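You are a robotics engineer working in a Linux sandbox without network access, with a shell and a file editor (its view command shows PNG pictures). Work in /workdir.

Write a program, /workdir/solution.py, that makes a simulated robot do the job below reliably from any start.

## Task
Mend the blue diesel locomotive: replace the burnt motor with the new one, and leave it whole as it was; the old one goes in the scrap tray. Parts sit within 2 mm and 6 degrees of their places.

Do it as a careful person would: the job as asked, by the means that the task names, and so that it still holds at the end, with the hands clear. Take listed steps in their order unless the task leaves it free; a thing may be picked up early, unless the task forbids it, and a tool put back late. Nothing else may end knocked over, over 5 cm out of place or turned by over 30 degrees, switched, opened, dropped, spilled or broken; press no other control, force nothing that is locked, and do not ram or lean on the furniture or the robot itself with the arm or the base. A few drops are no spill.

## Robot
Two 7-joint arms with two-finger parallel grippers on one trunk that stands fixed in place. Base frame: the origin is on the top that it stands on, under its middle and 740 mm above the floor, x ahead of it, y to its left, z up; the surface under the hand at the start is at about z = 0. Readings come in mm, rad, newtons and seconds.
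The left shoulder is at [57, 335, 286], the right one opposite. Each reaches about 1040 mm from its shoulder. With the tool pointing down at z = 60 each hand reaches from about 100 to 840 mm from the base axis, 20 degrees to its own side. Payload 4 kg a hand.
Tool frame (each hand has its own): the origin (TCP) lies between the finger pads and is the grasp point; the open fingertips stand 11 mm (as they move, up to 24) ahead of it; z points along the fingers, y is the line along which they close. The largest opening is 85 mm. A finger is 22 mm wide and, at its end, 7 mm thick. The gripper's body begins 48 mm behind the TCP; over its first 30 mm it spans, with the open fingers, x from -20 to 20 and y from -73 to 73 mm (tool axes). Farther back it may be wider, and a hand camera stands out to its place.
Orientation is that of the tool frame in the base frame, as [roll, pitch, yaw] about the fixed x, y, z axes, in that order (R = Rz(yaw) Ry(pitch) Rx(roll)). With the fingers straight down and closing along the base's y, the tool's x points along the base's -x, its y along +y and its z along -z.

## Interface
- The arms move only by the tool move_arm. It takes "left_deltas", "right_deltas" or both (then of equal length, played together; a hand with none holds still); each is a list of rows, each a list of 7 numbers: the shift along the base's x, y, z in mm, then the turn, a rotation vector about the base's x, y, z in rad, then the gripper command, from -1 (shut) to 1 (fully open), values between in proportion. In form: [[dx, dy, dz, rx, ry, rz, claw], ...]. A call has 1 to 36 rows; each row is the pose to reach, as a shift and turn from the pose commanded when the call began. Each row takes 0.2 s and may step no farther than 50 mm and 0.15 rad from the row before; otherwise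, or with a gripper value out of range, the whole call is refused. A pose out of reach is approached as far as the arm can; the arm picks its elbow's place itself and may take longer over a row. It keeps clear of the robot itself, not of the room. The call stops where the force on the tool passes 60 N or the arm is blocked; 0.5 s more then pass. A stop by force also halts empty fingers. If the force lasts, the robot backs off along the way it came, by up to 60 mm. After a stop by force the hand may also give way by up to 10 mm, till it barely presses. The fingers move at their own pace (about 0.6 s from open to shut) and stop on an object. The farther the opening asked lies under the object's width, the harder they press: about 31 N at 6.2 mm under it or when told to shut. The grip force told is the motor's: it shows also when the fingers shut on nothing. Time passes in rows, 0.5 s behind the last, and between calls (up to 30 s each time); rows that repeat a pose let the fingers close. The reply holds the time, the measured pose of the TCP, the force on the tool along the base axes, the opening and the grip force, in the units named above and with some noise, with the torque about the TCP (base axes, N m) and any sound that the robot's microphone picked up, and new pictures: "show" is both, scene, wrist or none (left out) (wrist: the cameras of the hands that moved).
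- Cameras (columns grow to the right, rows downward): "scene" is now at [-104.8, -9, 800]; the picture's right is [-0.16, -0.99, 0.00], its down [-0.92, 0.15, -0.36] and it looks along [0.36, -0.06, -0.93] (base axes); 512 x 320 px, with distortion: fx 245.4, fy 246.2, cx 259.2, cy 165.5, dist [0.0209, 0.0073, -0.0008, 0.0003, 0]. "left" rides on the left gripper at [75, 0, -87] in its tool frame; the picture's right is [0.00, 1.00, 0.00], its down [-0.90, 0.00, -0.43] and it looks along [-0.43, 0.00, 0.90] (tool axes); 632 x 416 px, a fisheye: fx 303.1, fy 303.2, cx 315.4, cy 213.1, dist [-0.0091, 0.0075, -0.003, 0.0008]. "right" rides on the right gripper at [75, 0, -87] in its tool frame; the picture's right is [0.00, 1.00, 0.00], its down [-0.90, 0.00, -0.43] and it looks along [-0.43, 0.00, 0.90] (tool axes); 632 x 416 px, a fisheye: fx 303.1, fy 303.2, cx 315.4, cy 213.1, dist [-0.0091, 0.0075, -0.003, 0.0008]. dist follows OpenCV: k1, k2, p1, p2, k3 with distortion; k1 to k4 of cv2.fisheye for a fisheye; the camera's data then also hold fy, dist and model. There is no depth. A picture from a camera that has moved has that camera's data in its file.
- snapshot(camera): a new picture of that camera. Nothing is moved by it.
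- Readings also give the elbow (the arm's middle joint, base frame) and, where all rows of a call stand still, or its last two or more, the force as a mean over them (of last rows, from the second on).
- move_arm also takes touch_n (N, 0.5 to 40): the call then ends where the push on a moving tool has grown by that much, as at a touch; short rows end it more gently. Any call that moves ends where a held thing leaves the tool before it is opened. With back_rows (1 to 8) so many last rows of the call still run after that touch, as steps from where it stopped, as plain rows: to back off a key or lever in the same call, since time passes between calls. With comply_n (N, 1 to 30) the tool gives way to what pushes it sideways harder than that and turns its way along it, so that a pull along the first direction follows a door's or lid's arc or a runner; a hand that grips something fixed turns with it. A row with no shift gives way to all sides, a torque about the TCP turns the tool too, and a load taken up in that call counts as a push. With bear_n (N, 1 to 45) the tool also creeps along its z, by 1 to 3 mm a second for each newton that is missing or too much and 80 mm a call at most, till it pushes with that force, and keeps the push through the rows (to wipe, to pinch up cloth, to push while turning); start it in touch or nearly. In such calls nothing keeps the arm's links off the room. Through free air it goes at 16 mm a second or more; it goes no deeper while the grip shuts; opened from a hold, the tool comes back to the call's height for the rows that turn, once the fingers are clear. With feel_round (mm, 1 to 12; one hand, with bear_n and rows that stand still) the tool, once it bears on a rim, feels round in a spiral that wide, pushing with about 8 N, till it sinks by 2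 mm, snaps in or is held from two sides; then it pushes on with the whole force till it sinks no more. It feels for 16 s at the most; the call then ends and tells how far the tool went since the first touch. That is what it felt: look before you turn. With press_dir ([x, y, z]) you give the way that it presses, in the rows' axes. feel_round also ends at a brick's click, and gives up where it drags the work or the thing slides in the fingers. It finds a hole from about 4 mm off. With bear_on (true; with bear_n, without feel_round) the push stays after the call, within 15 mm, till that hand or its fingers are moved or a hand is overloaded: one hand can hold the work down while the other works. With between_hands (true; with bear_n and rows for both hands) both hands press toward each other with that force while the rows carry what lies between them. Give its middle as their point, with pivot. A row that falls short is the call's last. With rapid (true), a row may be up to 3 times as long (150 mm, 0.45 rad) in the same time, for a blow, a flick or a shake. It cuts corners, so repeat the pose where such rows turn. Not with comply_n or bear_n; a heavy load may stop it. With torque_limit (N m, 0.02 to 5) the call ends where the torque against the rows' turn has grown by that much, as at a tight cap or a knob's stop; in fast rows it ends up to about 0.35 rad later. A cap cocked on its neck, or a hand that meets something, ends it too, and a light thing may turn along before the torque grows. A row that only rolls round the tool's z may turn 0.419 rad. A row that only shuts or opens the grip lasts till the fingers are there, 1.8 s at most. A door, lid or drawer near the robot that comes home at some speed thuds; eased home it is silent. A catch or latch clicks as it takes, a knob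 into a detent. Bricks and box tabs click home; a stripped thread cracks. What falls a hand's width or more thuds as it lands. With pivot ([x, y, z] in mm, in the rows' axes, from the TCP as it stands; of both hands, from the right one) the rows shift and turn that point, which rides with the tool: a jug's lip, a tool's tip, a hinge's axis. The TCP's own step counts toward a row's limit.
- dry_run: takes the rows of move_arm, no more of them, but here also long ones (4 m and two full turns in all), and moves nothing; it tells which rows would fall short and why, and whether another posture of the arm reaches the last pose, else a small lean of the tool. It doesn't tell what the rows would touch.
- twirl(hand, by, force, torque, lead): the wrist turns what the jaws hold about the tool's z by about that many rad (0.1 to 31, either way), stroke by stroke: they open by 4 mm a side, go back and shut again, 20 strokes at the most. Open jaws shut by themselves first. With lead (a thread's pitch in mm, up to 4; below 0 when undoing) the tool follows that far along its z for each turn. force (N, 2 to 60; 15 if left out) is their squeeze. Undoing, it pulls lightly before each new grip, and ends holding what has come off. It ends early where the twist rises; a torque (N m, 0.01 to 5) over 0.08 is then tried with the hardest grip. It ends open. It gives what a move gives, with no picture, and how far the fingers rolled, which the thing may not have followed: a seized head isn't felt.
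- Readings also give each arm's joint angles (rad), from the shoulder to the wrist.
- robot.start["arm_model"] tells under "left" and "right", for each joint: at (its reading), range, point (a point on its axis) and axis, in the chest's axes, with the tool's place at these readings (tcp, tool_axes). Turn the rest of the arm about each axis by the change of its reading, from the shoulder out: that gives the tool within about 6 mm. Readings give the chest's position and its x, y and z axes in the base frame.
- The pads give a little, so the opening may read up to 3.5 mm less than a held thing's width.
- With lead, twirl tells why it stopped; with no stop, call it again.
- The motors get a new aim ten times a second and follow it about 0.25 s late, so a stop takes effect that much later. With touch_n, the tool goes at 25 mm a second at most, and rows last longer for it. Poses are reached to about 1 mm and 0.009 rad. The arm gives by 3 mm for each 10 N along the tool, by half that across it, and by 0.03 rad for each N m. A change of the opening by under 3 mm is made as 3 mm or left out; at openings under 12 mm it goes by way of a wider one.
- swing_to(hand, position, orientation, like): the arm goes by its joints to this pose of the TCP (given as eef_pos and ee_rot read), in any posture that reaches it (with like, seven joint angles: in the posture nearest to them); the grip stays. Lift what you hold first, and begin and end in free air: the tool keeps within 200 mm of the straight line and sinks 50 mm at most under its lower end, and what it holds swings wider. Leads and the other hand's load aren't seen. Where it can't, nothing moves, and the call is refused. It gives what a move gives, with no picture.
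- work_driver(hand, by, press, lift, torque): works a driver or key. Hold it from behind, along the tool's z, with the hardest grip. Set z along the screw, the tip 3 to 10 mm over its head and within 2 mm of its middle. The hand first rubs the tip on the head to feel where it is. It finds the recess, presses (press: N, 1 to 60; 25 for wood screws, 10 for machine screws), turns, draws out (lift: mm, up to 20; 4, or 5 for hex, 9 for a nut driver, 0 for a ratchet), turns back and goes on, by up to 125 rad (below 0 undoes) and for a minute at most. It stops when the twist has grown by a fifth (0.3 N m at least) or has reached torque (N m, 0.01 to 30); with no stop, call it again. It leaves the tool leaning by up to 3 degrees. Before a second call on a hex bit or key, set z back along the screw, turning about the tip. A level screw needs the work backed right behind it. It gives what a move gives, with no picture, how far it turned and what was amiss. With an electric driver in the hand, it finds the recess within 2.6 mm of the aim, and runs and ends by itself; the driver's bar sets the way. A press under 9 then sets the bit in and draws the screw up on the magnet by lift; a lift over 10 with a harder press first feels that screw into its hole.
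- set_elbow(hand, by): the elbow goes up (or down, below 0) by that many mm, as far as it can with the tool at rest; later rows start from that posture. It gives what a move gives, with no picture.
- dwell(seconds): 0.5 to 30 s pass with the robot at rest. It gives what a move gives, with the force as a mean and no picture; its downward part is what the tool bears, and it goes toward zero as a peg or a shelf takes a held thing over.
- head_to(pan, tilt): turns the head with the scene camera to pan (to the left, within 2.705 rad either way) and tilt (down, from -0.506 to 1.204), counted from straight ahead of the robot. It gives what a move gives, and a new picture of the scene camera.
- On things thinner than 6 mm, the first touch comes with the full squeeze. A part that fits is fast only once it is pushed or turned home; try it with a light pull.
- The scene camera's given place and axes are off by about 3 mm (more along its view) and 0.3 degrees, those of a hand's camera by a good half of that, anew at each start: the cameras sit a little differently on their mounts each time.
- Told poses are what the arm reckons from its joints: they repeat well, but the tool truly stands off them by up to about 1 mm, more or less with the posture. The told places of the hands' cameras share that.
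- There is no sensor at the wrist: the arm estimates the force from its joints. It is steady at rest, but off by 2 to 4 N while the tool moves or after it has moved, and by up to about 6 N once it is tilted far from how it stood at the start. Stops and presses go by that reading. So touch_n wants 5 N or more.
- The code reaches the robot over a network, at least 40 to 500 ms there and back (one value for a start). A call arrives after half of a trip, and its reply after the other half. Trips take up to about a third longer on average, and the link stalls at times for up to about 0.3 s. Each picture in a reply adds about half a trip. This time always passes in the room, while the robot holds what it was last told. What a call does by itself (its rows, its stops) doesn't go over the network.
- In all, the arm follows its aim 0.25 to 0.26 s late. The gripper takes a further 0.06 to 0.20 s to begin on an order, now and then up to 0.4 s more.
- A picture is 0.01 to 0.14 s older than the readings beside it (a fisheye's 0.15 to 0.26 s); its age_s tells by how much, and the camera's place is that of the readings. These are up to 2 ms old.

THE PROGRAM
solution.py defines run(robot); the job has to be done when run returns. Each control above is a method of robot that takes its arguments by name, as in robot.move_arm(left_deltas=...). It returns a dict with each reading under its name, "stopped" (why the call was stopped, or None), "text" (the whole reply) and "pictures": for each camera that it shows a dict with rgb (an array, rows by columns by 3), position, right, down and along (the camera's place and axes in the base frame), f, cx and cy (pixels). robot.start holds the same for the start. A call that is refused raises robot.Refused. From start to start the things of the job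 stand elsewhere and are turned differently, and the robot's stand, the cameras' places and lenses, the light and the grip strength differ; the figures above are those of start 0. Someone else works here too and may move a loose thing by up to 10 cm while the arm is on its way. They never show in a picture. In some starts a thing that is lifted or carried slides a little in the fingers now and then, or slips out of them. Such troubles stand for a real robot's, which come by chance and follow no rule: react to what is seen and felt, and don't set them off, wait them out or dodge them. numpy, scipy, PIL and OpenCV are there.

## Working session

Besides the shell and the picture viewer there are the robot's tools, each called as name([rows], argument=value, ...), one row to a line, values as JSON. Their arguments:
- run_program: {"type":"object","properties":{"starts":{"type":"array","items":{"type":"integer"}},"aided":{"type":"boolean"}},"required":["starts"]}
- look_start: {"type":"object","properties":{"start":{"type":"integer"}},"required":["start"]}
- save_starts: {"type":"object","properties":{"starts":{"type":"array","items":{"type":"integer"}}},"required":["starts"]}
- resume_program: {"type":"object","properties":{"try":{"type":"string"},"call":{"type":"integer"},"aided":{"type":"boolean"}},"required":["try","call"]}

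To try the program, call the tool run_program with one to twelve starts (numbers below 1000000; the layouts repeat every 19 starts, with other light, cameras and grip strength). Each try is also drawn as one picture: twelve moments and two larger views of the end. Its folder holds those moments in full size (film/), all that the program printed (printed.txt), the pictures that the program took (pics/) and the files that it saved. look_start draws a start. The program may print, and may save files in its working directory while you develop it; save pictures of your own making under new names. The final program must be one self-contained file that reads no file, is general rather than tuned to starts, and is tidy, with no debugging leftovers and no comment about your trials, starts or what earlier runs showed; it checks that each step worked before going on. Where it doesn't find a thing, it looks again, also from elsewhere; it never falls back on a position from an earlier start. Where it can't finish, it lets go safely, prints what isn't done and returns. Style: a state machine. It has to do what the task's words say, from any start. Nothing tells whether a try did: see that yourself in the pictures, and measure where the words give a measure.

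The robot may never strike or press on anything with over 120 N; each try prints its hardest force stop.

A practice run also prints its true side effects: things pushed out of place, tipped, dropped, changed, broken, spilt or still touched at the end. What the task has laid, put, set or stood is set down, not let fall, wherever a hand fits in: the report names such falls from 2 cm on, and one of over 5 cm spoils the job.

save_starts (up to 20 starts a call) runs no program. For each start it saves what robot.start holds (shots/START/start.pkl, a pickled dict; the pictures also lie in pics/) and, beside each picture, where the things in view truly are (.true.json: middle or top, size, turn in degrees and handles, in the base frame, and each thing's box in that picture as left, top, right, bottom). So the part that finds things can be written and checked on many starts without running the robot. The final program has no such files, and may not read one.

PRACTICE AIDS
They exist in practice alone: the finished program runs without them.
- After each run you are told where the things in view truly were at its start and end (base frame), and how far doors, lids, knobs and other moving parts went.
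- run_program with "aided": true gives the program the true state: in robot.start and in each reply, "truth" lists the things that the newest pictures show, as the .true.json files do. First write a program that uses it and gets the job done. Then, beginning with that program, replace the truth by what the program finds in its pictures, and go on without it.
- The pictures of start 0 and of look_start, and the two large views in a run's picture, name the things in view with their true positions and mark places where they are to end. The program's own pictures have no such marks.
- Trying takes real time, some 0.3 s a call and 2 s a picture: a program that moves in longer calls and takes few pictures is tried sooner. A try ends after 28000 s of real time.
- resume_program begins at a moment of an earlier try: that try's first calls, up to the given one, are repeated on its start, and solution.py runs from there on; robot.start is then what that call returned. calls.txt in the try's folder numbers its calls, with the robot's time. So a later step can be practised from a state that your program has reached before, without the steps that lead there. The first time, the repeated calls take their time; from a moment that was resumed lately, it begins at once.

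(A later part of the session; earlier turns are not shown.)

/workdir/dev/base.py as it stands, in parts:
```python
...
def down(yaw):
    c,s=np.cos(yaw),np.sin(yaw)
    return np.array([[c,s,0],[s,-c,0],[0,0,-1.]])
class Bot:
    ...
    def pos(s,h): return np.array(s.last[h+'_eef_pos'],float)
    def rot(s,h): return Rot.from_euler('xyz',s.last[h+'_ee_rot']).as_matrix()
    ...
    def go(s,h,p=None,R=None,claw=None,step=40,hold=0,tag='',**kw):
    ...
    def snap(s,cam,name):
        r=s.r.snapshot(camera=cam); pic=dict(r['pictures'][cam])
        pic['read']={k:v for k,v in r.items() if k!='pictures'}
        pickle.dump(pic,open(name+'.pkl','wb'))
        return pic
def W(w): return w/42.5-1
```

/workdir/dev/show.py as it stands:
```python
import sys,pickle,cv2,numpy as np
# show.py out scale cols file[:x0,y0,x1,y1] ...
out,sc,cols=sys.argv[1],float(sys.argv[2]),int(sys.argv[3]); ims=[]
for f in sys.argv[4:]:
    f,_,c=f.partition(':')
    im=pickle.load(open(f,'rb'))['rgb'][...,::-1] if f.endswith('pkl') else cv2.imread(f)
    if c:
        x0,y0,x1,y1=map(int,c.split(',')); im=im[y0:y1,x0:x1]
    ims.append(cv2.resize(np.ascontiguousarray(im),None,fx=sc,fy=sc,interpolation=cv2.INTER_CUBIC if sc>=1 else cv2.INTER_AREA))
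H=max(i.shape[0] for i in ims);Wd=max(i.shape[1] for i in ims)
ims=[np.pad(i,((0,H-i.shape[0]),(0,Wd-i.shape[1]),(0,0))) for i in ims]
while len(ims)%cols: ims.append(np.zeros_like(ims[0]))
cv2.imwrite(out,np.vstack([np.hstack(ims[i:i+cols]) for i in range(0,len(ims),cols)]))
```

```bash
cd /workdir; cut -c1-200 runs/005*/printed.txt | sed 's/rerr.*F/F/' | head -34
```

```text
 left t 105.5 p [320.3  -8.3 129.8] cmd [321.  -9. 130.] F [1.3, -0.2, -2.3] w 40.4 g 0.0 stop None {}
 right t 107.0 p [ 349.9 -480.4  329.7] cmd [ 350. -480.  330.] F [1.3, 0.8, -0.2] w 85.2 g 0.1 stop None {}
 left t 109.4 p [ 269.8 -249.8   99.8] cmd [ 270. -250.  100.] F [1.4, -0.7, -1.3] w 40.4 g 0.0 stop None {}
 left t 111.4 p [ 269.8 -249.8   33.9] cmd [ 270. -250.   34.] F [0.22, -0.81, -1.88] w 40.4 g 0.1 stop None {}
 left t 113.5 p [ 269.8 -249.9   34.1] cmd [ 270. -250.   34.] F [0.18, -0.74, -1.2] w 20.0 g 44.9 stop None {}
 left t 115.1 p [ 269.8 -250.   110.8] cmd [ 270. -250.  110.] F [0.14, -0.12, -0.35] w 20.0 g 44.4 stop None {}
 left t 117.4 p [320.5  -8.  110.1] cmd [321.  -9. 110.] F [0.2, -0.5, -2.3] w 20.0 g 44.7 stop None {}
 left t 118.6 p [320.7  -8.4  82.1] cmd [321.  -9.  82.] F [0.86, -0.77, -2.26] w 20.0 g 44.4 stop None {}
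      {'name': 'new motor', 'centre': [321.0, -8.0, 60.0], 'size': [71.0, 20.0, 16.0], 'yaw': -94.0, 'tilt': 0, 'foot_top_z': [52.0, 68.0]}
 left t 121.6 p [320.6  -9.   59.3] cmd [320.6  -9.   59.3] F [0.8, -0.4, -0.7] w 20.0 g 45.1 stop stopped in row 10 (left hand): the force on the tool changed by as much as was asked;
 left t 123.2 p [320.6  -9.   59.3] cmd [320.6  -9.   59.3] F [0.51, -0.4, -1.24] w 34.0 g 0.0 stop None {}
 left t 124.4 p [321.   -8.6 100.5] cmd [321.  -9. 100.] F [0.8, 0.0, -0.8] w 34.0 g 0.1 stop None {}
 left t 126.1 p [ 244.  -104.1   99.7] cmd [ 244.4 -104.   100. ] F [-0.4, -1.3, -1.1] w 36.8 g 0.0 stop None {}
 left t 127.9 p [ 244.  -103.7   27.5] cmd [ 244.4 -104.    28. ] F [-0.81, 0.28, -0.21] w 36.8 g 0.1 stop None {}
 left t 129.8 p [ 244.  -103.7   27.6] cmd [ 244.4 -104.    28. ] F [-0.99, 0.78, 0.12] w 16.0 g 44.8 stop None {}
 left t 131.0 p [ 244.4 -103.   110.5] cmd [ 244.4 -104.   110. ] F [0.5, 0.5, -0.5] w 16.0 g 45.1 stop None {}
 left t 132.4 p [320.7  -7.9 110.4] cmd [321.  -9. 110.] F [0.0, -0.7, -2.1] w 16.0 g 45.2 stop None {}
 left t 133.7 p [321.4  -8.1  84.1] cmd [321.  -9.  84.] F [0.85, -0.05, -1.15] w 16.0 g 44.7 stop None {}
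board left t 135.2 p [321.4  -8.2  82.2] cmd [321.  -9.  82.] F [0.19, -1.26, 0.67] w 16.0 g 45.0 stop None {}
board left t 136.4 p [321.6  -8.1  79.9] cmd [321.  -9.  80.] F [0.32, 0.76, -0.12] w 16.0 g 44.4 stop None {}
board left t 137.7 p [321.3  -8.   78. ] cmd [321.  -9.  78.] F [0.89, -1.48, 1.19] w 16.0 g 45.7 stop None {}
board left t 138.9 p [321.3  -8.2  75.9] cmd [321.  -9.  76.] F [0.84, -1.9, -1.38] w 16.0 g 44.9 stop None {}
board left t 140.1 p [321.3  -8.3  75.8] cmd [321.  -9.  74.] F [0.4, -0.16, 3.5] w 16.0 g 44.9 stop None {}
board left t 141.4 p [321.3  -8.4  75.7] cmd [321.  -9.  72.] F [-0.34, 0.81, 7.96] w 16.0 g 44.5 stop None {}
board left t 142.6 p [321.4  -8.7  75.6] cmd [321.  -9.  70.] F [-1.06, 1.71, 12.07] w 16.0 g 44.4 stop None {}
 left t 145.1 p [321.3  -8.6  75.8] cmd [321.  -9.  70.] F [0.35, 0.06, -0.03] w 33.6 g 0.0 stop None {}
 left t 146.1 p [321.3  -8.9 100.4] cmd [321.  -9. 100.] F [0.2, -0.9, -1.1] w 33.6 g 0.1 stop None {}
 left t 147.8 p [191.7   0.4  99.8] cmd [191.9  -0.3 100. ] F [0.0, -0.8, -0.1] w 59.6 g 0.0 stop None {}
 left t 149.7 p [192.1   0.2  30.7] cmd [191.9  -0.3  31. ] F [-0.17, -0.4, 0.28] w 59.6 g 0.2 stop None {}
 left t 151.5 p [192.2   0.2  30.9] cmd [191.9  -0.3  31. ] F [-0.42, -0.07, 0.95] w 34.8 g 45.0 stop None {}
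 left t 152.9 p [192.1  -0.1 120.2] cmd [191.9  -0.3 120. ] F [-0.8, -0.8, -1.9] w 34.8 g 45.1 stop None {}
 left t 154.4 p [321.4  -8.5 119.7] cmd [321.  -9. 120.] F [-0.3, -2.8, -1.7] w 34.8 g 45.0 stop None {}
 left t 155.6 p [320.5  -8.8  89.8] cmd [321.  -9.  90.] F [0.77, -0.64, -1.27] w 34.8 g 45.2 stop None {}
 left t 158.0 p [321.1  -8.8  67.3] cmd [321.  -9.  68.] F [-0.2, -1.5, -0.1] w 34.8 g 44.8 stop None {}
```

```bash
cd /workdir; grep -n -E " 142\.| 143\.| 145\." runs/005_start7/calls.txt; cat > solution.py <<'E'
import sys,os
sys.path.insert(0,'/workdir/dev')
from base import *
def tr(b,n):
    for t in b.last.get('truth',[]):
        if n in t['name']: print('     ',t)
def run(robot):
    b=Bot(robot)
    c=np.array([321,-9,0.]); yaw=np.radians(-94)
    u=np.array([np.cos(yaw),np.sin(yaw),0]); v=np.array([-u[1],u[0],0]); c[2]=0; Z=np.array([0,0,1.])
    b.p['left']=c+Z*70; b.R['left']=down(yaw)
    for i in range(8):
        r=b.go('left',b.p['left']-Z*1.5,hold=2,tag='board')
        if 'heard' in r: break
    b.snap('left','p2')
    b.go('left',c+Z*75,hold=2)
    b.go('left',claw=W(34),hold=2)
    b.go('left',c+Z*100,hold=1);b.snap('left','p3')
    q=np.array([191.9,-0.3,0])
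    b.go('left',q+Z*100,claw=W(60))
    b.go('left',q+Z*31,hold=2,step=20)
    b.go('left',claw=-1,hold=3)
    b.go('left',q+Z*120)
    b.go('left',c+Z*120)
    b.go('left',c+Z*90,hold=2); b.snap('left','q1')
    b.go('left',c+Z*54,step=3)
    for i in range(10):
        r=b.go('left',b.p['left']-Z*1.5,hold=2,tag='body')
        if 'heard' in r: break
    b.snap('left','q2')
    b.go('left',c+Z*60,hold=2)
    b.go('left',claw=W(60),hold=2)
    b.go('left',c+Z*150,hold=1);b.snap('left','q3')
E
cd runs/005_start7;  python3 ../../dev/show.py /tmp/a.png 1.3 3 n1.pkl:130,0,500,416 n4.pkl:130,0,500,416 n6.pkl:130,0,500,416 p1.pkl:130,0,500,416 p2.pkl:130,0,500,416 q1.pkl:130,0,500,416
```

```text
116:116 142.6 s move_arm
117:117 142.7 s snapshot
118:118 145.1 s move_arm
```

View /tmp/a.png

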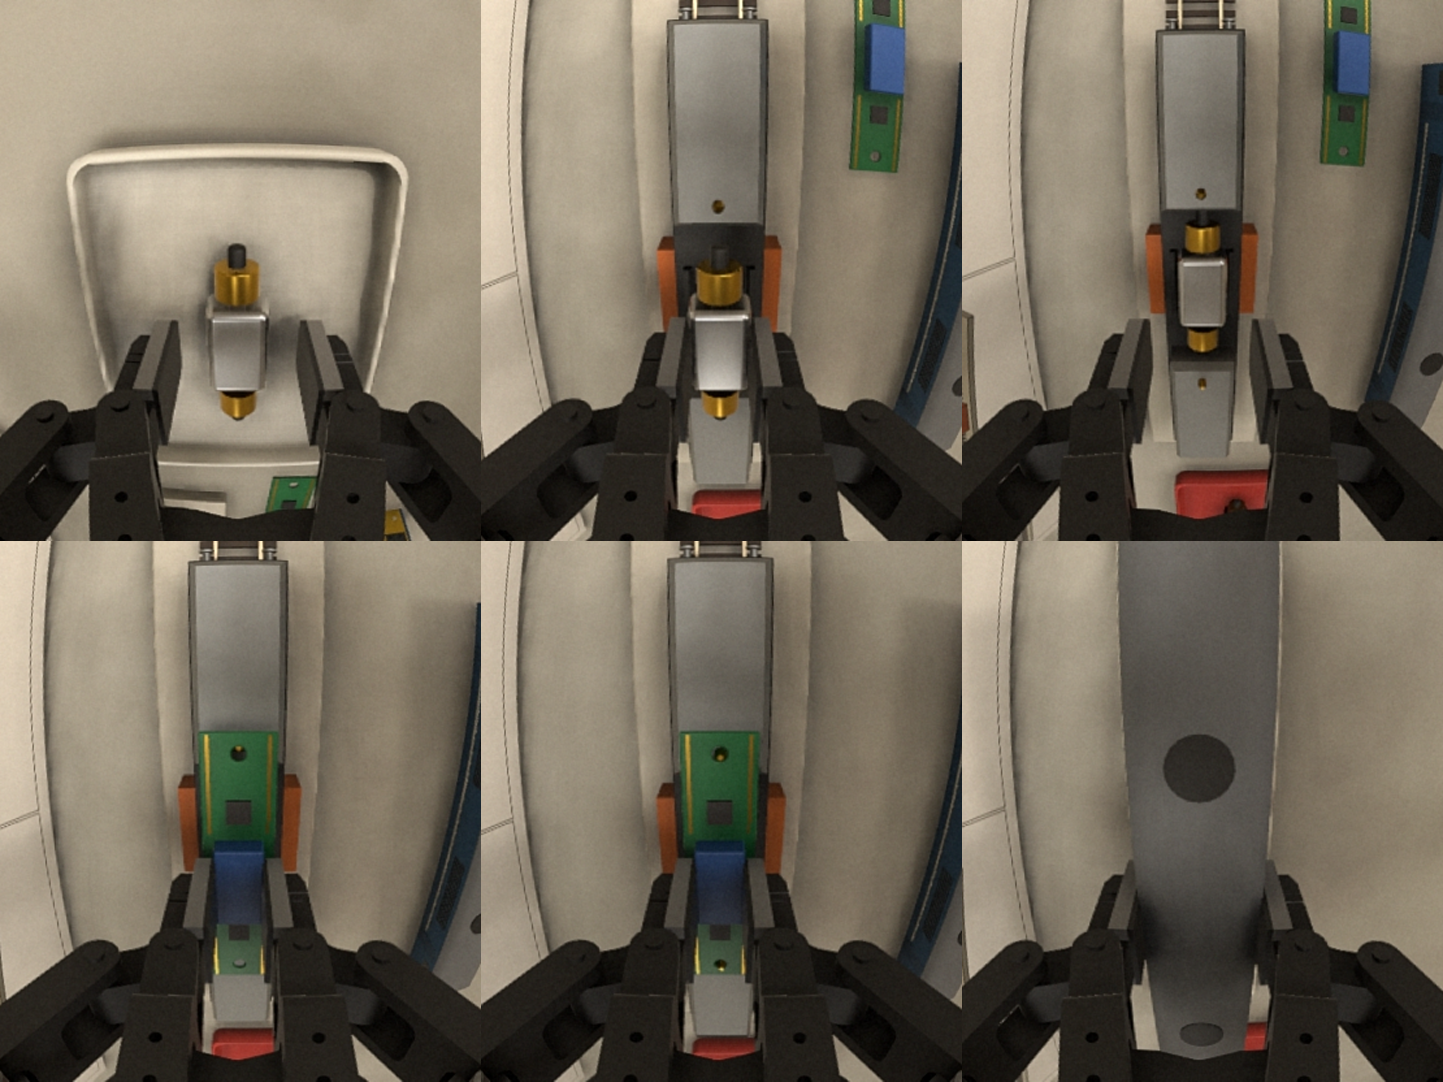

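resume_program(try="005_start7", call=116, aided=true)

```text
start 7: the program ran to its end; ended at 167 s after 21 calls; force stops 0; side effects: none; picture: runs/006_start7/film.png
truly, at the start (base frame, mm): service stand middle [321.0, -9.0, 12.0], turned -94.0 degrees; new motor middle [270.0, -250.0, 12.0], turned -90.0 degrees; diesel chassis middle [321.0, -9.0, 33.0], turned -94.0 degrees; locomotive body middle [321.0, -9.0, 47.0], turned -94.0 degrees; diesel scrap top [310.0, 233.0, 4.0], turned -94.0 degrees; locomotive leaflet middle [520.0, 14.0, 133.0], turned -100.0 degrees; spares tray middle [270.0, -250.0, 8.0], turned -90.0 degrees; scrap tray middle [310.0, 233.0, 8.0], turned -94.0 degrees
truly, at the end (base frame, mm): service stand middle [321.0, -9.0, 12.0], turned -94.0 degrees; diesel chassis middle [321.0, -9.0, 33.0], turned -94.0 degrees; locomotive body middle [321.0, -9.0, 47.0], turned -94.0 degrees; burnt motor middle [310.0, 234.0, 12.0], turned -94.0 degrees; diesel scrap top [310.0, 233.0, 4.0], turned -94.0 degrees; locomotive leaflet middle [520.0, 14.0, 133.0], turned -100.0 degrees; scrap tray middle [310.0, 233.0, 8.0], turned -94.0 degrees; spares tray middle [270.0, -250.0, 8.0], turned -90.0 degrees
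board left t 143.8 p [321.   -8.4  74.4] cmd [321.   -9.   68.5] rerr [ 0.11 -0.04  0.09] F [-2.39, 3.1, 13.34] w 16.0 g 44.7 stop None {'heard': 'snap'}
 left t 145.3 p [320.9  -8.4  74.4] cmd [321.  -9.  75.] rerr [-0.   -0.03  0.09] F [0.24, -0.49, -0.43] w 16.0 g 44.6 stop None {}
 left t 146.7 p [320.9  -8.3  74.3] cmd [321.  -9.  75.] rerr [-0.   -0.03  0.09] F [0.46, -0.44, -0.58] w 33.6 g 0.1 stop None {}
 left t 147.9 p [321.1  -8.6 100.2] cmd [321.  -9. 100.] rerr [-0.   -0.03  0.09] F [0.4, 1.0, -1.5] w 33.6 g 0.0 stop None {}
 left t 149.6 p [191.6  -0.2 100.1] cmd [191.9  -0.3 100. ] rerr [-0.01 -0.15  0.09] F [2.0, -0.5, -1.6] w 59.6 g 0.0 stop None {}
 left t 151.4 p [192.2   0.1  31.1] cmd [191.9  -0.3  31. ] rerr [0.   0.03 0.09] F [-0.79, -0.81, -0.6] w 59.6 g 0.0 stop None {}
 left t 153.2 p [192.2   0.1  31.2] cmd [191.9  -0.3  31. ] rerr [0.   0.03 0.09] F [-1.21, -0.96, -0.36] w 34.8 g 44.5 stop None {}
 left t 154.5 p [191.4   0.3 120.1] cmd [191.9  -0.3 120. ] rerr [ 0.    0.03 -0.02] F [-0.8, -0.8, -1.5] w 34.8 g 44.4 stop None {}
 left t 155.9 p [322.1  -9.2 119.9] cmd [321.  -9. 120.] rerr [0.01 0.09 0.09] F [0.0, -0.6, -3.1] w 34.8 g 44.7 stop None {}
 left t 157.1 p [320.9  -9.2  89.8] cmd [321.  -9.  90.] rerr [0.   0.03 0.09] F [0.03, 0.38, -1.88] w 34.8 g 45.2 stop None {}
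 left t 160.4 p [321.5  -9.2  61. ] cmd [321.  -9.  54.] rerr [0.   0.03 0.21] F [-3.6, 2.6, 14.9] w 34.8 g 44.5 stop None {}
body left t 161.7 p [321.5  -9.4  61. ] cmd [321.   -9.   52.5] rerr [0.   0.03 0.21] F [-3.93, 3.18, 17.34] w 34.8 g 44.5 stop None {}
body left t 162.9 p [321.   -8.9  60. ] cmd [321.  -9.  51.] rerr [0.   0.03 0.21] F [-5.11, 3.32, 20.02] w 34.8 g 44.3 stop None {'heard': 'snap'}
 left t 164.3 p [321.   -8.9  60.1] cmd [321.  -9.  60.] rerr [0.   0.03 0.21] F [-1.25, -0.26, 0.11] w 34.8 g 45.0 stop None {}
 left t 165.8 p [321.1  -8.9  60. ] cmd [321.  -9.  60.] rerr [-0.   -0.02 -0.02] F [-0.89, 0.06, -0.49] w 59.6 g 0.1 stop None {}
 left t 167.2 p [320.5  -8.4 150.2] cmd [321.  -9. 150.] rerr [-0.12 -0.02 -0.02] F [0.2, 1.6, -0.7] w 59.6 g 0.0 stop None {}
```

```bash
cd /workdir; cut -c1-200 runs/006*/printed.txt | sed 's/rerr.*F/F/' | head -8
```

```text
board left t 143.8 p [321.   -8.4  74.4] cmd [321.   -9.   68.5] F [-2.39, 3.1, 13.34] w 16.0 g 44.7 stop None {'heard': 'snap'}
 left t 145.3 p [320.9  -8.4  74.4] cmd [321.  -9.  75.] F [0.24, -0.49, -0.43] w 16.0 g 44.6 stop None {}
 left t 146.7 p [320.9  -8.3  74.3] cmd [321.  -9.  75.] F [0.46, -0.44, -0.58] w 33.6 g 0.1 stop None {}
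 left t 147.9 p [321.1  -8.6 100.2] cmd [321.  -9. 100.] F [0.4, 1.0, -1.5] w 33.6 g 0.0 stop None {}
 left t 149.6 p [191.6  -0.2 100.1] cmd [191.9  -0.3 100. ] F [2.0, -0.5, -1.6] w 59.6 g 0.0 stop None {}
 left t 151.4 p [192.2   0.1  31.1] cmd [191.9  -0.3  31. ] F [-0.79, -0.81, -0.6] w 59.6 g 0.0 stop None {}
 left t 153.2 p [192.2   0.1  31.2] cmd [191.9  -0.3  31. ] F [-1.21, -0.96, -0.36] w 34.8 g 44.5 stop None {}
 left t 154.5 p [191.4   0.3 120.1] cmd [191.9  -0.3 120. ] F [-0.8, -0.8, -1.5] w 34.8 g 44.4 stop None {}
```

```bash
cd /workdir; python3 - <<'E'
import json,numpy as np
for s in range(19):
    T={t['name']:t for c in ['scene','left','right'] for t in json.load(open(f'shots/{s}/pics/000_{c}.true.json'))['things']}
    o=[]
    for n in ['service stand','new motor','diesel scrap']:
        p=np.array(T[n].get('centre',T[n].get('top')))
        o.append((n[:7],int(np.hypot(p[0]-60,p[1]-335)),int(np.hypot(p[0]-60,p[1]+335)),p[2]))
    print(s,o)
E
cat > solution.py <<'E'
import sys,os
sys.path.insert(0,'/workdir/dev')
from base import *
def dry(b,h,p,R):
    d=np.array(p)-b.p[h]; rv=Rot.from_matrix(R@b.R[h].T).as_rotvec()
    r=b.r.dry_run(**{h+'_deltas':[[*map(float,d),*map(float,rv),1.0]]})
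    print('DRY',h,p,{k:v for k,v in r.items() if k!='truth'})
def run(robot):
    b=Bot(robot)
    for h in ['left','right']: b.go(h,b.p[h]*[1,1,0]+[0,0,360])
    b.go('right',[300,-560,330],down(np.radians(90)));print(b.last['right_joint angles'],b.last['right_elbow'])
    b.go('left',[300,560,330],down(np.radians(-90)));print(b.last['left_joint angles'],b.last['left_elbow'])
    r=robot.head_to(pan=0,tilt=1.1); b.snap('scene','s0')
    b.go('left',[280,200,330]); b.go('left',[230,75,330],hold=1); b.snap('left','l0')
    print(b.last['left_joint angles'],b.last['left_elbow'])
    dry(b,'left',[219,-317,34],down(np.radians(-84)))
    dry(b,'left',[219,-417,34],down(np.radians(-84)))
    dry(b,'left',[230,202,34],down(np.radians(-84)))
    dry(b,'left',[100,0,34],down(np.radians(-84)))
    dry(b,'left',[130,0,34],down(np.radians(-84)))
    b.go('left',[219,-317,130],hold=1);print(b.last['left_joint angles'],b.last['left_elbow']); b.snap('scene','s1')
    b.go('left',[219,-317,60],hold=1)
    tgt=np.array([239,-62,100.]); R=down(np.radians(-80))
    b.go('left',[219,-317,130])
    b.go('left',tgt,R)
    for i in range(4):
        b.go('left',b.p['left']+tgt-b.pos('left'),R@b.rot('left').T@b.R['left'],hold=1)
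    b.go('left',[239,-62,200.],down(np.radians(-80)))
    b.go('left',[239,100,100.],Rot.from_rotvec(np.array([np.cos(np.radians(10)),np.sin(np.radians(10)),0])*0.0).as_matrix()@down(np.radians(-80)))
    b.go('left',[239,100,200.])
    b.go('left',[280,400,330]); b.go('left',[300,560,330],down(np.radians(-90)));print(b.last['left_joint angles'],b.last['left_elbow'])
    b.go('right',[280,-200,330]); b.go('right',[230,-75,330],hold=1); b.snap('right','r0');print(b.last['right_joint angles'],b.last['right_elbow'])
    b.go('right',[215,60,110],down(np.radians(100)),hold=1); b.snap('right','r1')
E
```

```text
0 [('service', 359, 412, np.float64(12.0)), ('new mot', 665, 257, np.float64(12.0)), ('diesel ', 237, 620, np.float64(4.0))]
1 [('service', 366, 367, np.float64(12.0)), ('new mot', 659, 269, np.float64(12.0)), ('diesel ', 267, 687, np.float64(4.0))]
2 [('service', 483, 415, np.float64(12.0)), ('new mot', 719, 256, np.float64(12.0)), ('diesel ', 339, 609, np.float64(4.0))]
3 [('service', 441, 346, np.float64(12.0)), ('new mot', 713, 208, np.float64(12.0)), ('diesel ', 236, 588, np.float64(4.0))]
4 [('service', 388, 400, np.float64(12.0)), ('new mot', 636, 265, np.float64(12.0)), ('diesel ', 239, 615, np.float64(4.0))]
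5 [('service', 391, 402, np.float64(12.0)), ('new mot', 620, 175, np.float64(12.0)), ('diesel ', 176, 591, np.float64(4.0))]
6 [('service', 365, 402, np.float64(12.0)), ('new mot', 673, 262, np.float64(12.0)), ('diesel ', 263, 647, np.float64(4.0))]
7 [('service', 431, 417, np.float64(12.0)), ('new mot', 621, 226, np.float64(12.0)), ('diesel ', 270, 620, np.float64(4.0))]
8 [('service', 435, 326, np.float64(12.0)), ('new mot', 671, 160, np.float64(12.0)), ('diesel ', 215, 563, np.float64(4.0))]
9 [('service', 390, 421, np.float64(12.0)), ('new mot', 643, 269, np.float64(12.0)), ('diesel ', 263, 664, np.float64(4.0))]
10 [('service', 322, 418, np.float64(12.0)), ('new mot', 558, 209, np.float64(12.0)), ('diesel ', 214, 668, np.float64(4.0))]
11 [('service', 406, 406, np.float64(12.0)), ('new mot', 616, 224, np.float64(12.0)), ('diesel ', 181, 596, np.float64(4.0))]
12 [('service', 283, 407, np.float64(12.0)), ('new mot', 553, 203, np.float64(12.0)), ('diesel ', 154, 669, np.float64(4.0))]
13 [('service', 329, 387, np.float64(12.0)), ('new mot', 608, 175, np.float64(12.0)), ('diesel ', 185, 639, np.float64(4.0))]
14 [('service', 414, 433, np.float64(12.0)), ('new mot', 647, 273, np.float64(12.0)), ('diesel ', 266, 623, np.float64(4.0))]
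15 [('service', 370, 412, np.float64(12.0)), ('new mot', 674, 257, np.float64(12.0)), ('diesel ', 285, 666, np.float64(4.0))]
16 [('service', 325, 513, np.float64(12.0)), ('new mot', 548, 319, np.float64(12.0)), ('diesel ', 267, 732, np.float64(4.0))]
17 [('service', 378, 339, np.float64(12.0)), ('new mot', 641, 265, np.float64(12.0)), ('diesel ', 313, 662, np.float64(4.0))]
18 [('service', 292, 459, np.float64(12.0)), ('new mot', 562, 253, np.float64(12.0)), ('diesel ', 243, 703, np.float64(4.0))]
```

run_program(starts=[8])

```text
start 8: the program ran to its end; ended at 47 s after 33 calls; force stops 0; side effects: none; picture: runs/007_start8/film.png
truly, at the start (base frame, mm): service stand middle [239.0, -62.0, 12.0], turned -80.0 degrees; new motor middle [219.0, -317.0, 12.0], turned -84.0 degrees; diesel chassis middle [239.0, -62.0, 33.0], turned -80.0 degrees; locomotive body middle [239.0, -62.0, 47.0], turned -80.0 degrees; diesel scrap top [230.0, 202.0, 4.0], turned -110.0 degrees; locomotive leaflet middle [465.0, -39.0, 133.0], turned -102.0 degrees; spares tray middle [219.0, -317.0, 8.0], turned -84.0 degrees
truly, at the end (base frame, mm): service stand middle [239.0, -62.0, 12.0], turned -80.0 degrees; new motor middle [219.0, -317.0, 12.0], turned -84.0 degrees; diesel chassis middle [239.0, -62.0, 33.0], turned -80.0 degrees; locomotive body middle [239.0, -62.0, 47.0], turned -80.0 degrees; diesel scrap top [230.0, 202.0, 4.0], turned -110.0 degrees; spares tray middle [219.0, -317.0, 8.0], turned -84.0 degrees; locomotive leaflet middle [465.0, -39.0, 133.0], turned -102.0 degrees; green t-shirt middle [215.0, 594.0, 34.0], its own corners (two of the hem, then the upper outer ends) [[193.0, 564.0, 1.0], [203.0, 622.0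, 1.0], [183.0, 689.0, 1.0], [259.0, 544.0, 1.0]], the middle of its top edge [220.0, 629.0, 60.0], 18% lying open
it does with the tool turned by [-0.052, 0.524, 0.0] rad about the base axes)", 'pictures': {}}
DRY left [130, 0, 34] {'stopped': None, 'text': 'every row is in reach', 'every row is in reach': '', 'pictures': {}}
 left t 19.8 p [ 223.1 -187.   195. ] cmd [ 219. -317.  130.] rerr [ 0.06  0.09 -0.01] F [1.3, -0.1, -0.1] w 85.3 g 0.0 stop None {}
[0.92, 0.735, -0.654, 1.3, 0.443, 1.253, -0.016] [234.1, 111.9, 600.9]
 left t 22.1 p [ 222.9 -187.7  125.4] cmd [ 219. -317.   60.] rerr [ 0.    0.09 -0.01] F [0.6, 1.1, 0.1] w 85.3 g 0.2 stop None {}
 left t 24.0 p [ 222.5 -187.7  194.2] cmd [ 219. -317.  130.] rerr [ 0.    0.09 -0.01] F [0.3, 0.5, 0.1] w 85.3 g 0.1 stop None {}
 left t 26.2 p [242.7  67.5 164. ] cmd [239. -62. 100.] rerr [-0.22  0.29 -0.1 ] F [-0.4, 0.3, -0.1] w 85.3 g 0.1 stop None {}
 left t 28.7 p [239.  -61.9 100.6] cmd [ 235.3 -191.5   36. ] rerr [-0.02  0.11 -0.09] F [0.9, 0.3, 1.0] w 85.3 g 0.0 stop None {}
 left t 29.7 p [239.  -61.9 100.5] cmd [ 235.3 -191.6   35.4] rerr [ 0.3  -0.04 -0.07] F [1.1, 0.3, 1.2] w 85.3 g 0.0 stop None {}
 left t 30.8 p [239.  -61.5  99.2] cmd [ 235.3 -191.7   34.9] rerr [ 0.09 -0.17 -0.06] F [0.8, 0.6, -0.1] w 85.3 g 0.1 stop None {}
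 left t 31.9 p [239.  -62.6 100.4] cmd [ 235.3 -192.2   35.7] rerr [-0.09  0.18 -0.04] F [0.9, 0.1, 0.5] w 85.3 g 0.1 stop None {}
 left t 33.8 p [242.2  68.1 265.2] cmd [239. -62. 200.] rerr [-0.16 -0.06  0.02] F [0.9, -0.6, 0.4] w 85.3 g 0.0 stop None {}
 left t 35.5 p [242.5 229.9 163.9] cmd [239. 100. 100.] rerr [-0.17  0.3   0.13] F [1.0, 0.6, 0.3] w 85.3 g 0.1 stop None {}
 left t 36.9 p [242.3 229.7 264.6] cmd [239. 100. 200.] rerr [ 0.02 -0.09  0.02] F [1.3, -0.9, -0.6] w 85.3 g 0.0 stop None {}
 left t 40.1 p [283.6 529.1 394.3] cmd [280. 400. 330.] rerr [0.1  0.11 0.02] F [1.0, 0.0, 1.0] w 85.3 g 0.1 stop None {}
 left t 41.9 p [303.3 689.1 394.1] cmd [300. 560. 330.] rerr [ 0.    0.32 -0.01] F [0.8, 0.2, 0.2] w 85.3 g 0.0 stop None {}
[-0.642, 0.302, 0.492, 1.246, -0.138, 1.63, 2.679] [158.9, 412.0, 687.0]
 right t 43.9 p [ 286.4 -337.2  328. ] cmd [ 280. -200.  330.] rerr [ 0.11 -0.21 -0.1 ] F [0.1, -0.4, 0.1] w 85.3 g 0.0 stop None {}
 right t 44.8 p [ 284.5 -334.4  328.1] cmd [230. -75. 330.] rerr [ 0.17 -0.21  0.41] F [-0.1, -0.2, -0.2] w 85.3 g 0.0 stop None {}
[0.902, 1.037, 2.567, 1.984, -0.557, 2.051, -3.06] [299.0, -55.1, 496.9]
 right t 47.0 p [ 272.9 -238.5  170.5] cmd [215.  60. 110.] rerr [ 0.16 -0.3  -2.83] F [-0.6, -0.1, -0.1] w 85.3 g 0.0 stop None {}
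```

```bash
cd /workdir/runs/007*; head -c 4200 printed.txt; python3 ../../dev/show.py /tmp/a.png 1 3 s0.pkl s1.pkl l0.pkl r0.pkl r1.pkl film/05*
```

```text
 left t 0.8 p [542.5  31.3 360. ] cmd [542.5  31.4 360. ] rerr [-0.06  0.    0.  ] F [-0.2, 0.5, 0.0] w 85.3 g 0.0 stop None {}
 right t 2.1 p [ 552.9 -360.9  307. ] cmd [ 552.9 -360.9  307. ] rerr [0. 0. 0.] F [2.0, -0.7, 0.8] w 85.3 g 0.1 stop stopped in row 3 (right hand): the arm was blocked (hand on something outside); the comman {}
 right t 5.2 p [ 299.2 -560.4  329.4] cmd [ 300. -560.  330.] rerr [ 0.34 -0.38 -0.22] F [-1.1, -0.4, 0.0] w 85.3 g 0.0 stop None {}
[0.326, 0.728, 2.021, 1.754, -0.658, 1.726, -3.011] [333.9, -252.9, 596.0]
 left t 9.1 p [299.6 560.2 329.5] cmd [300. 560. 330.] rerr [-0.23 -0.09 -0.01] F [0.7, 0.1, 0.4] w 85.3 g 0.0 stop None {}
[-0.463, 0.054, 0.332, 1.735, -0.023, 1.356, 2.37] [80.0, 346.0, 705.9]
 left t 14.2 p [280.7 200.8 329.9] cmd [280. 200. 330.] rerr [-0.11 -0.09 -0.13] F [0.4, 1.0, 0.5] w 85.3 g 0.1 stop None {}
 left t 15.9 p [229.9  75.4 329.7] cmd [230.  75. 330.] rerr [-0.11 -0.09 -0.13] F [0.3, 0.8, -0.8] w 85.3 g 0.0 stop None {}
[0.236, 0.021, -0.75, 1.772, 0.016, 1.353, 0.585] [66.0, 335.9, 707.0]
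DRY left [219, -317, 34] {'stopped': None, 'text': 'left hand would fall short: row 1 (row 1: the arm would meet the other arm; short by 132.0 mm and 0.017 rad; no clear posture reaches the last pose from here; it does with the tool turned by [-0.157, -0.209, 0.0] rad about the base axes)', 'left hand would fall short': 'row 1 (row 1: the arm would meet the other arm; short by 132.0 mm and 0.017 rad; no clear posture reaches the last pose from here; it does with the tool turned by [-0.157, -0.209, 0.0] rad about the base axes)', 'pictures': {}}
DRY left [219, -417, 34] {'stopped': None, 'text': 'left hand would fall short: row 1 (row 1: the arm would meet the other arm; short by 257.0 mm and 0.035 rad; no clear posture reaches the last pose from here; it does with the tool turned by [-0.524, -0.052, 0.0] rad about the base axes)', 'left hand would fall short': 'row 1 (row 1: the arm would meet the other arm; short by 257.0 mm and 0.035 rad; no clear posture reaches the last pose from here; it does with the tool turned by [-0.524, -0.052, 0.0] rad about the base axes)', 'pictures': {}}
DRY left [230, 202, 34] {'stopped': None, 'text': 'left hand would fall short: row 1 (row 1: joint 4 at its end (1 is at the shoulder); short by 32.0 mm and 0.017 rad; no clear posture reaches the last pose from here; it does with the tool turned by [-0.209, 0.157, 0.0] rad about the base axes)', 'left hand would fall short': 'row 1 (row 1: joint 4 at its end (1 is at the shoulder); short by 32.0 mm and 0.017 rad; no clear posture reaches the last pose from here; it does with the tool turned by [-0.209, 0.157, 0.0] rad about the base axes)', 'pictures': {}}
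DRY left [100, 0, 34] {'stopped': None, 'text': "left hand would fall short: row 1 (row 1: the arm would meet the robot's body; short by 21.0 mm and 0.0 rad; no clear posture reaches the last pose from here; it does with the tool turned by [-0.052, 0.524, 0.0] rad about the base axes)", 'left hand would fall short': "row 1 (row 1: the arm would meet the robot's body; short by 21.0 mm and 0.0 rad; no clear posture reaches the last pose from here; it does with the tool turned by [-0.052, 0.524, 0.0] rad about the base axes)", 'pictures': {}}
DRY left [130, 0, 34] {'stopped': None, 'text': 'every row is in reach', 'every row is in reach': '', 'pictures': {}}
 left t 19.8 p [ 223.1 -187.   195. ] cmd [ 219. -317.  130.] rerr [ 0.06  0.09 -0.01] F [1.3, -0.1, -0.1] w 85.3 g 0.0 stop None {}
[0.92, 0.735, -0.654, 1.3, 0.443, 1.253, -0.016] [234.1, 111.9, 600.9]
 left t 22.1 p [ 222.9 -187.7  125.4] cmd [ 219. -317.   60.] rerr [ 0.    0.09 -0.01] F [0.6, 1.1, 0.1] w 85.3 g 0.2 stop None {}
 left t 24.0 p [ 222.5 -187.7  194.2] cmd [ 219. -317.  130.] rerr [ 0.    0.09 -0.01] F [0.3, 0.5, 0.1] w 85.3 g 0.1 stop None {}
 left t 26.2 p [242.7  67.5 164. ] cmd [239. -62. 100.] rerr [-0.22  0.29 -0.1 ] F [-0.4, 0.3, -0.1] w 85.3 g 0.1 stop None {}
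 left t 28.7 p [239.  -61.9 100.6] cmd [ 235.3 -191.5   36. ] rerr [-0.02  0.11 -0.09] F [0.9, 0.3, 1.0] w 85.3 g 0.0 stop None {}
 left t 29.7 p [239.  -61.9 100.5] cmd [ 235.3 -191.6   35.4] rerr [ 0.3  -0.04 
```

View /tmp/a.png

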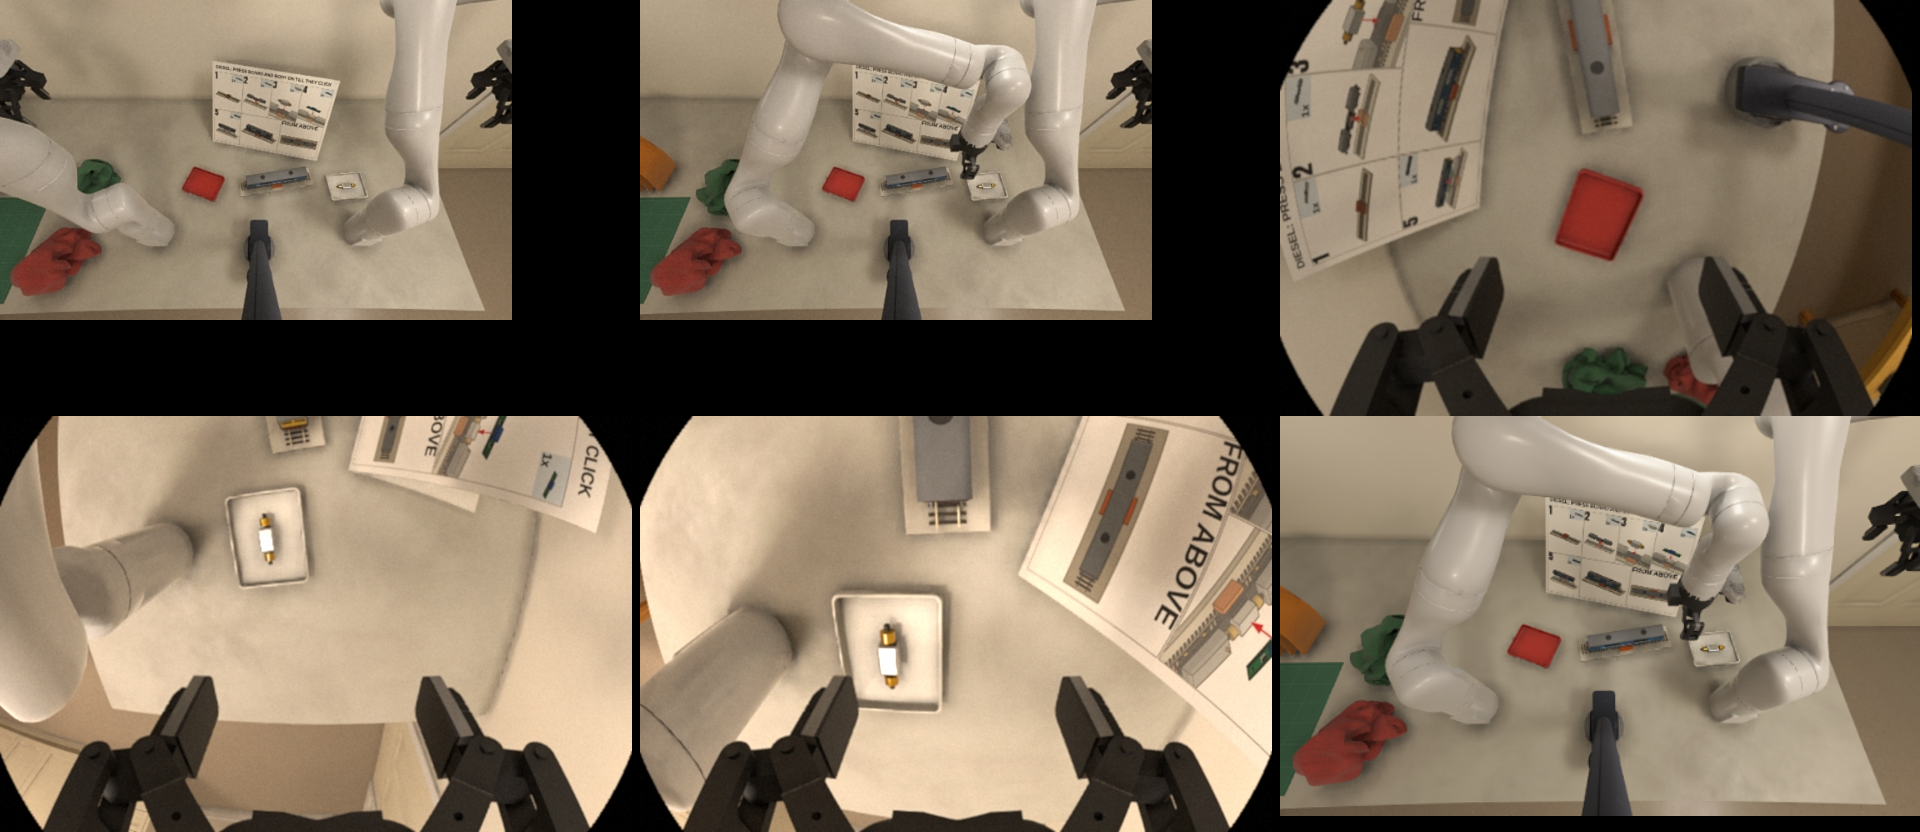

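```bash
cd /workdir; cat > solution.py <<'E'
import sys,os
sys.path.insert(0,'/workdir/dev')
from base import *
def run(robot):
    b=Bot(robot)
    for i,(p,t) in enumerate([(0,0.2),(-1.1,0.4),(1.1,0.4)]):
        r=robot.head_to(pan=p,tilt=t); pickle.dump(r['pictures']['scene'],open(f's{i}.pkl','wb'))
    h='right'
    b.go(h,b.p[h]*[1,1,0]+[0,0,360]); print(b.last['text'])
E
```

```text
(no output)
```

run_program(starts=[8])

```text
start 8: the program ran to its end; ended at 9 s after 4 calls; force stops 0; side effects: none; picture: runs/008_start8/film.png
truly, at the start (base frame, mm): service stand middle [239.0, -62.0, 12.0], turned -80.0 degrees; new motor middle [219.0, -317.0, 12.0], turned -84.0 degrees; diesel chassis middle [239.0, -62.0, 33.0], turned -80.0 degrees; locomotive body middle [239.0, -62.0, 47.0], turned -80.0 degrees; diesel scrap top [230.0, 202.0, 4.0], turned -110.0 degrees; locomotive leaflet middle [465.0, -39.0, 133.0], turned -102.0 degrees; spares tray middle [219.0, -317.0, 8.0], turned -84.0 degrees
truly, at the end (base frame, mm): service stand middle [239.0, -62.0, 12.0], turned -80.0 degrees; new motor middle [219.0, -317.0, 12.0], turned -84.0 degrees; diesel chassis middle [239.0, -62.0, 33.0], turned -80.0 degrees; locomotive body middle [239.0, -62.0, 47.0], turned -80.0 degrees; diesel scrap top [230.0, 202.0, 4.0], turned -110.0 degrees; locomotive leaflet middle [465.0, -39.0, 133.0], turned -102.0 degrees; spares tray middle [219.0, -317.0, 8.0], turned -84.0 degrees
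 right t 8.6 p [ 544.7 -357.2  297.3] cmd [ 544.7 -357.2  297.3] rerr [0. 0. 0.] F [0.5, -0.6, -0.8] w 85.3 g 0.0 stop stopped in row 3 (right hand): the arm was blocked (hand on something outside); the comman {}
t: 8.6
left_eef_pos: [542.4, 31.4, 324.4]
left_ee_rot: [-3.141, 0.0, 3.141]
left_force: [-0.2, 0.1, -0.2]
left_wrist_torque: [-0.05, -0.06, -0.06]
left_width: 85.3
left_grip_force: 0.0
left_joint angles: [0.438, 0.663, -0.271, 0.88, 0.166, 1.616, 2.496]
left_elbow: [296.1, 225.9, 619.0]
right_eef_pos: [544.7, -357.2, 297.3]
right_ee_rot: [3.14, -0.009, -3.141]
right_force: [0.5, -0.6, -0.8]
right_wrist_torque: [0.28, 0.01, 0.0]
right_width: 85.3
right_grip_force: 0.0
right_joint angles: [0.478, 0.541, 0.927, 1.346, -0.426, 1.468, -2.719]
right_elbow: [259.9, -235.1, 644.1]
right joints allow a turn about the tool's z of: [0.873, -6.283]
the right wrist leant on something, up to 32 N
chest position: [-0.0, 0.1, 285.8]
chest axes: [[1.0, 0.0, 0.0], [0.0, 1.0, 0.0], [0.0, 0.0, 1.0]]
head pan, tilt: [1.098, 0.4]
hardest press of base, trunk or arm so far: 32 N
stops so far: 1
stopped in row 3 (right hand): the arm was blocked (hand on something outside); the commanded pose is now the measured one
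```

```bash
cd /workdir/runs/008*; python3 ../../dev/show.py /tmp/a.png 1.2 3 s2.pkl s0.pkl s1.pkl
```

```text
(no output)
```

View /tmp/a.png

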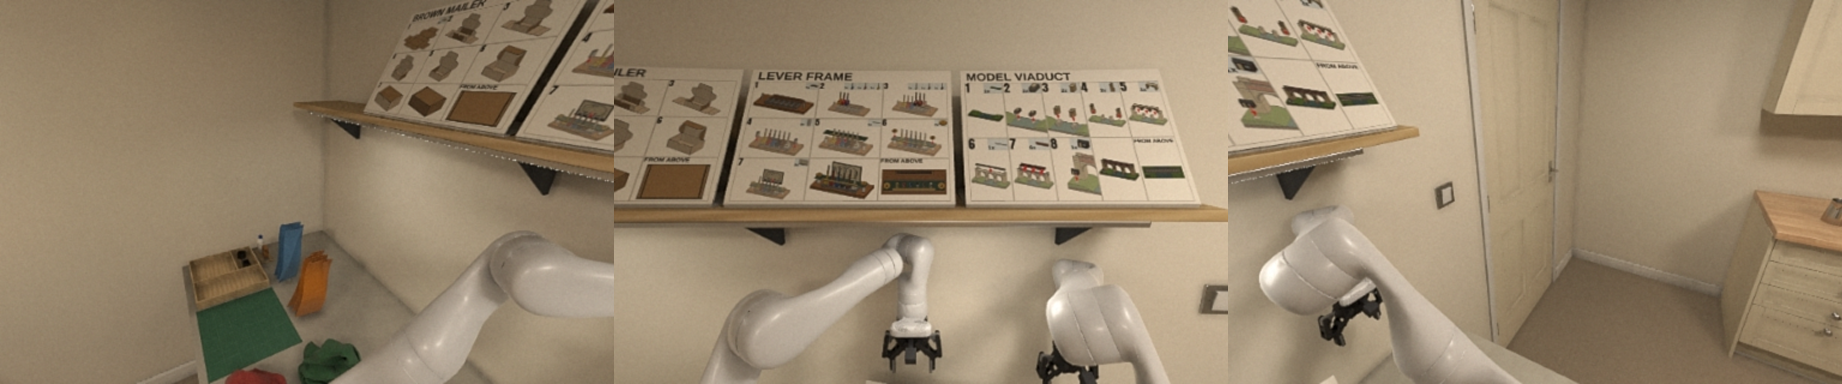

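```bash
cd /workdir; cat > dev/cam.py <<'E'
import numpy as np,cv2,pickle
np.set_printoptions(precision=2,suppress=True,linewidth=170)
def ray(p,uv):
    K=np.array([[p['f'],0,p['cx']],[0,p['fy'],p['cy']],[0,0,1.]]); uv=np.array(uv,float).reshape(-1,1,2)
    n=(cv2.fisheye.undistortPoints(uv,K,np.array(p['dist'],float)) if p['model']=='fisheye' else cv2.undistortPoints(uv,K,np.array(p['dist'],float))).reshape(-1,2)
    d=np.c_[n,np.ones(len(n))]@np.array([p['right'],p['down'],p['along']]); return d/np.linalg.norm(d,axis=1)[:,None]
def hit(p,uv,val,ax=2):
    d=ray(p,uv); o=np.array(p['position']); return o+d*((val-o[ax])/d[:,ax])[:,None]
def L(f): return pickle.load(open(f,'rb'))
E
cd dev; python3 - <<'E'
from cam import *
p=L('../runs/007_start8/s0.pkl')
print('wall',hit(p,[(100,98),(380,99)],0))
print('leaf bottom',hit(p,[(212,143),(318,160)],0),'top',hit(p,[(212,61),(340,80)],265))
p=L('../runs/008_start8/s0.pkl'); print(p['position'])
for x in (430,470,510,620): print(x,hit(p,[(256,173),(256,184),(256,188),(368,203),(368,190),(143,203)],x,0).round(0).tolist())
q=L('../runs/008_start8/s1.pkl'); print(q['position'],hit(q,[(159,107),(159,113),(113,125)],470,0))
E
```

```text
wall [[ 651.48  705.95    0.  ]
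 [ 645.71 -539.06    0.  ]]
leaf bottom [[ 417.36  189.96    0.  ]
 [ 338.83 -229.52    0.  ]] top [[ 567.84  155.46  265.  ]
 [ 480.57 -255.22  265.  ]]
[-66.8  -0.1 881.5]
430 [[430.0, 7.0, 765.0], [430.0, 7.0, 740.0], [430.0, 7.0, 731.0], [430.0, -241.0, 697.0], [430.0, -239.0, 726.0], [430.0, 257.0, 697.0]]
470 [[470.0, 7.0, 755.0], [470.0, 7.0, 729.0], [470.0, 7.0, 719.0], [470.0, -261.0, 682.0], [470.0, -258.0, 714.0], [470.0, 278.0, 682.0]]
510 [[510.0, 8.0, 746.0], [510.0, 8.0, 717.0], [510.0, 8.0, 707.0], [510.0, -280.0, 667.0], [510.0, -277.0, 702.0], [510.0, 299.0, 667.0]]
620 [[620.0, 9.0, 720.0], [620.0, 9.0, 686.0], [620.0, 9.0, 673.0], [620.0, -333.0, 626.0], [620.0, -330.0, 667.0], [620.0, 355.0, 626.0]]
[-118.   -82.6  862.7] [[ 470.   -583.73  748.49]
 [ 470.   -580.11  731.52]
 [ 470.   -437.28  724.87]]
```

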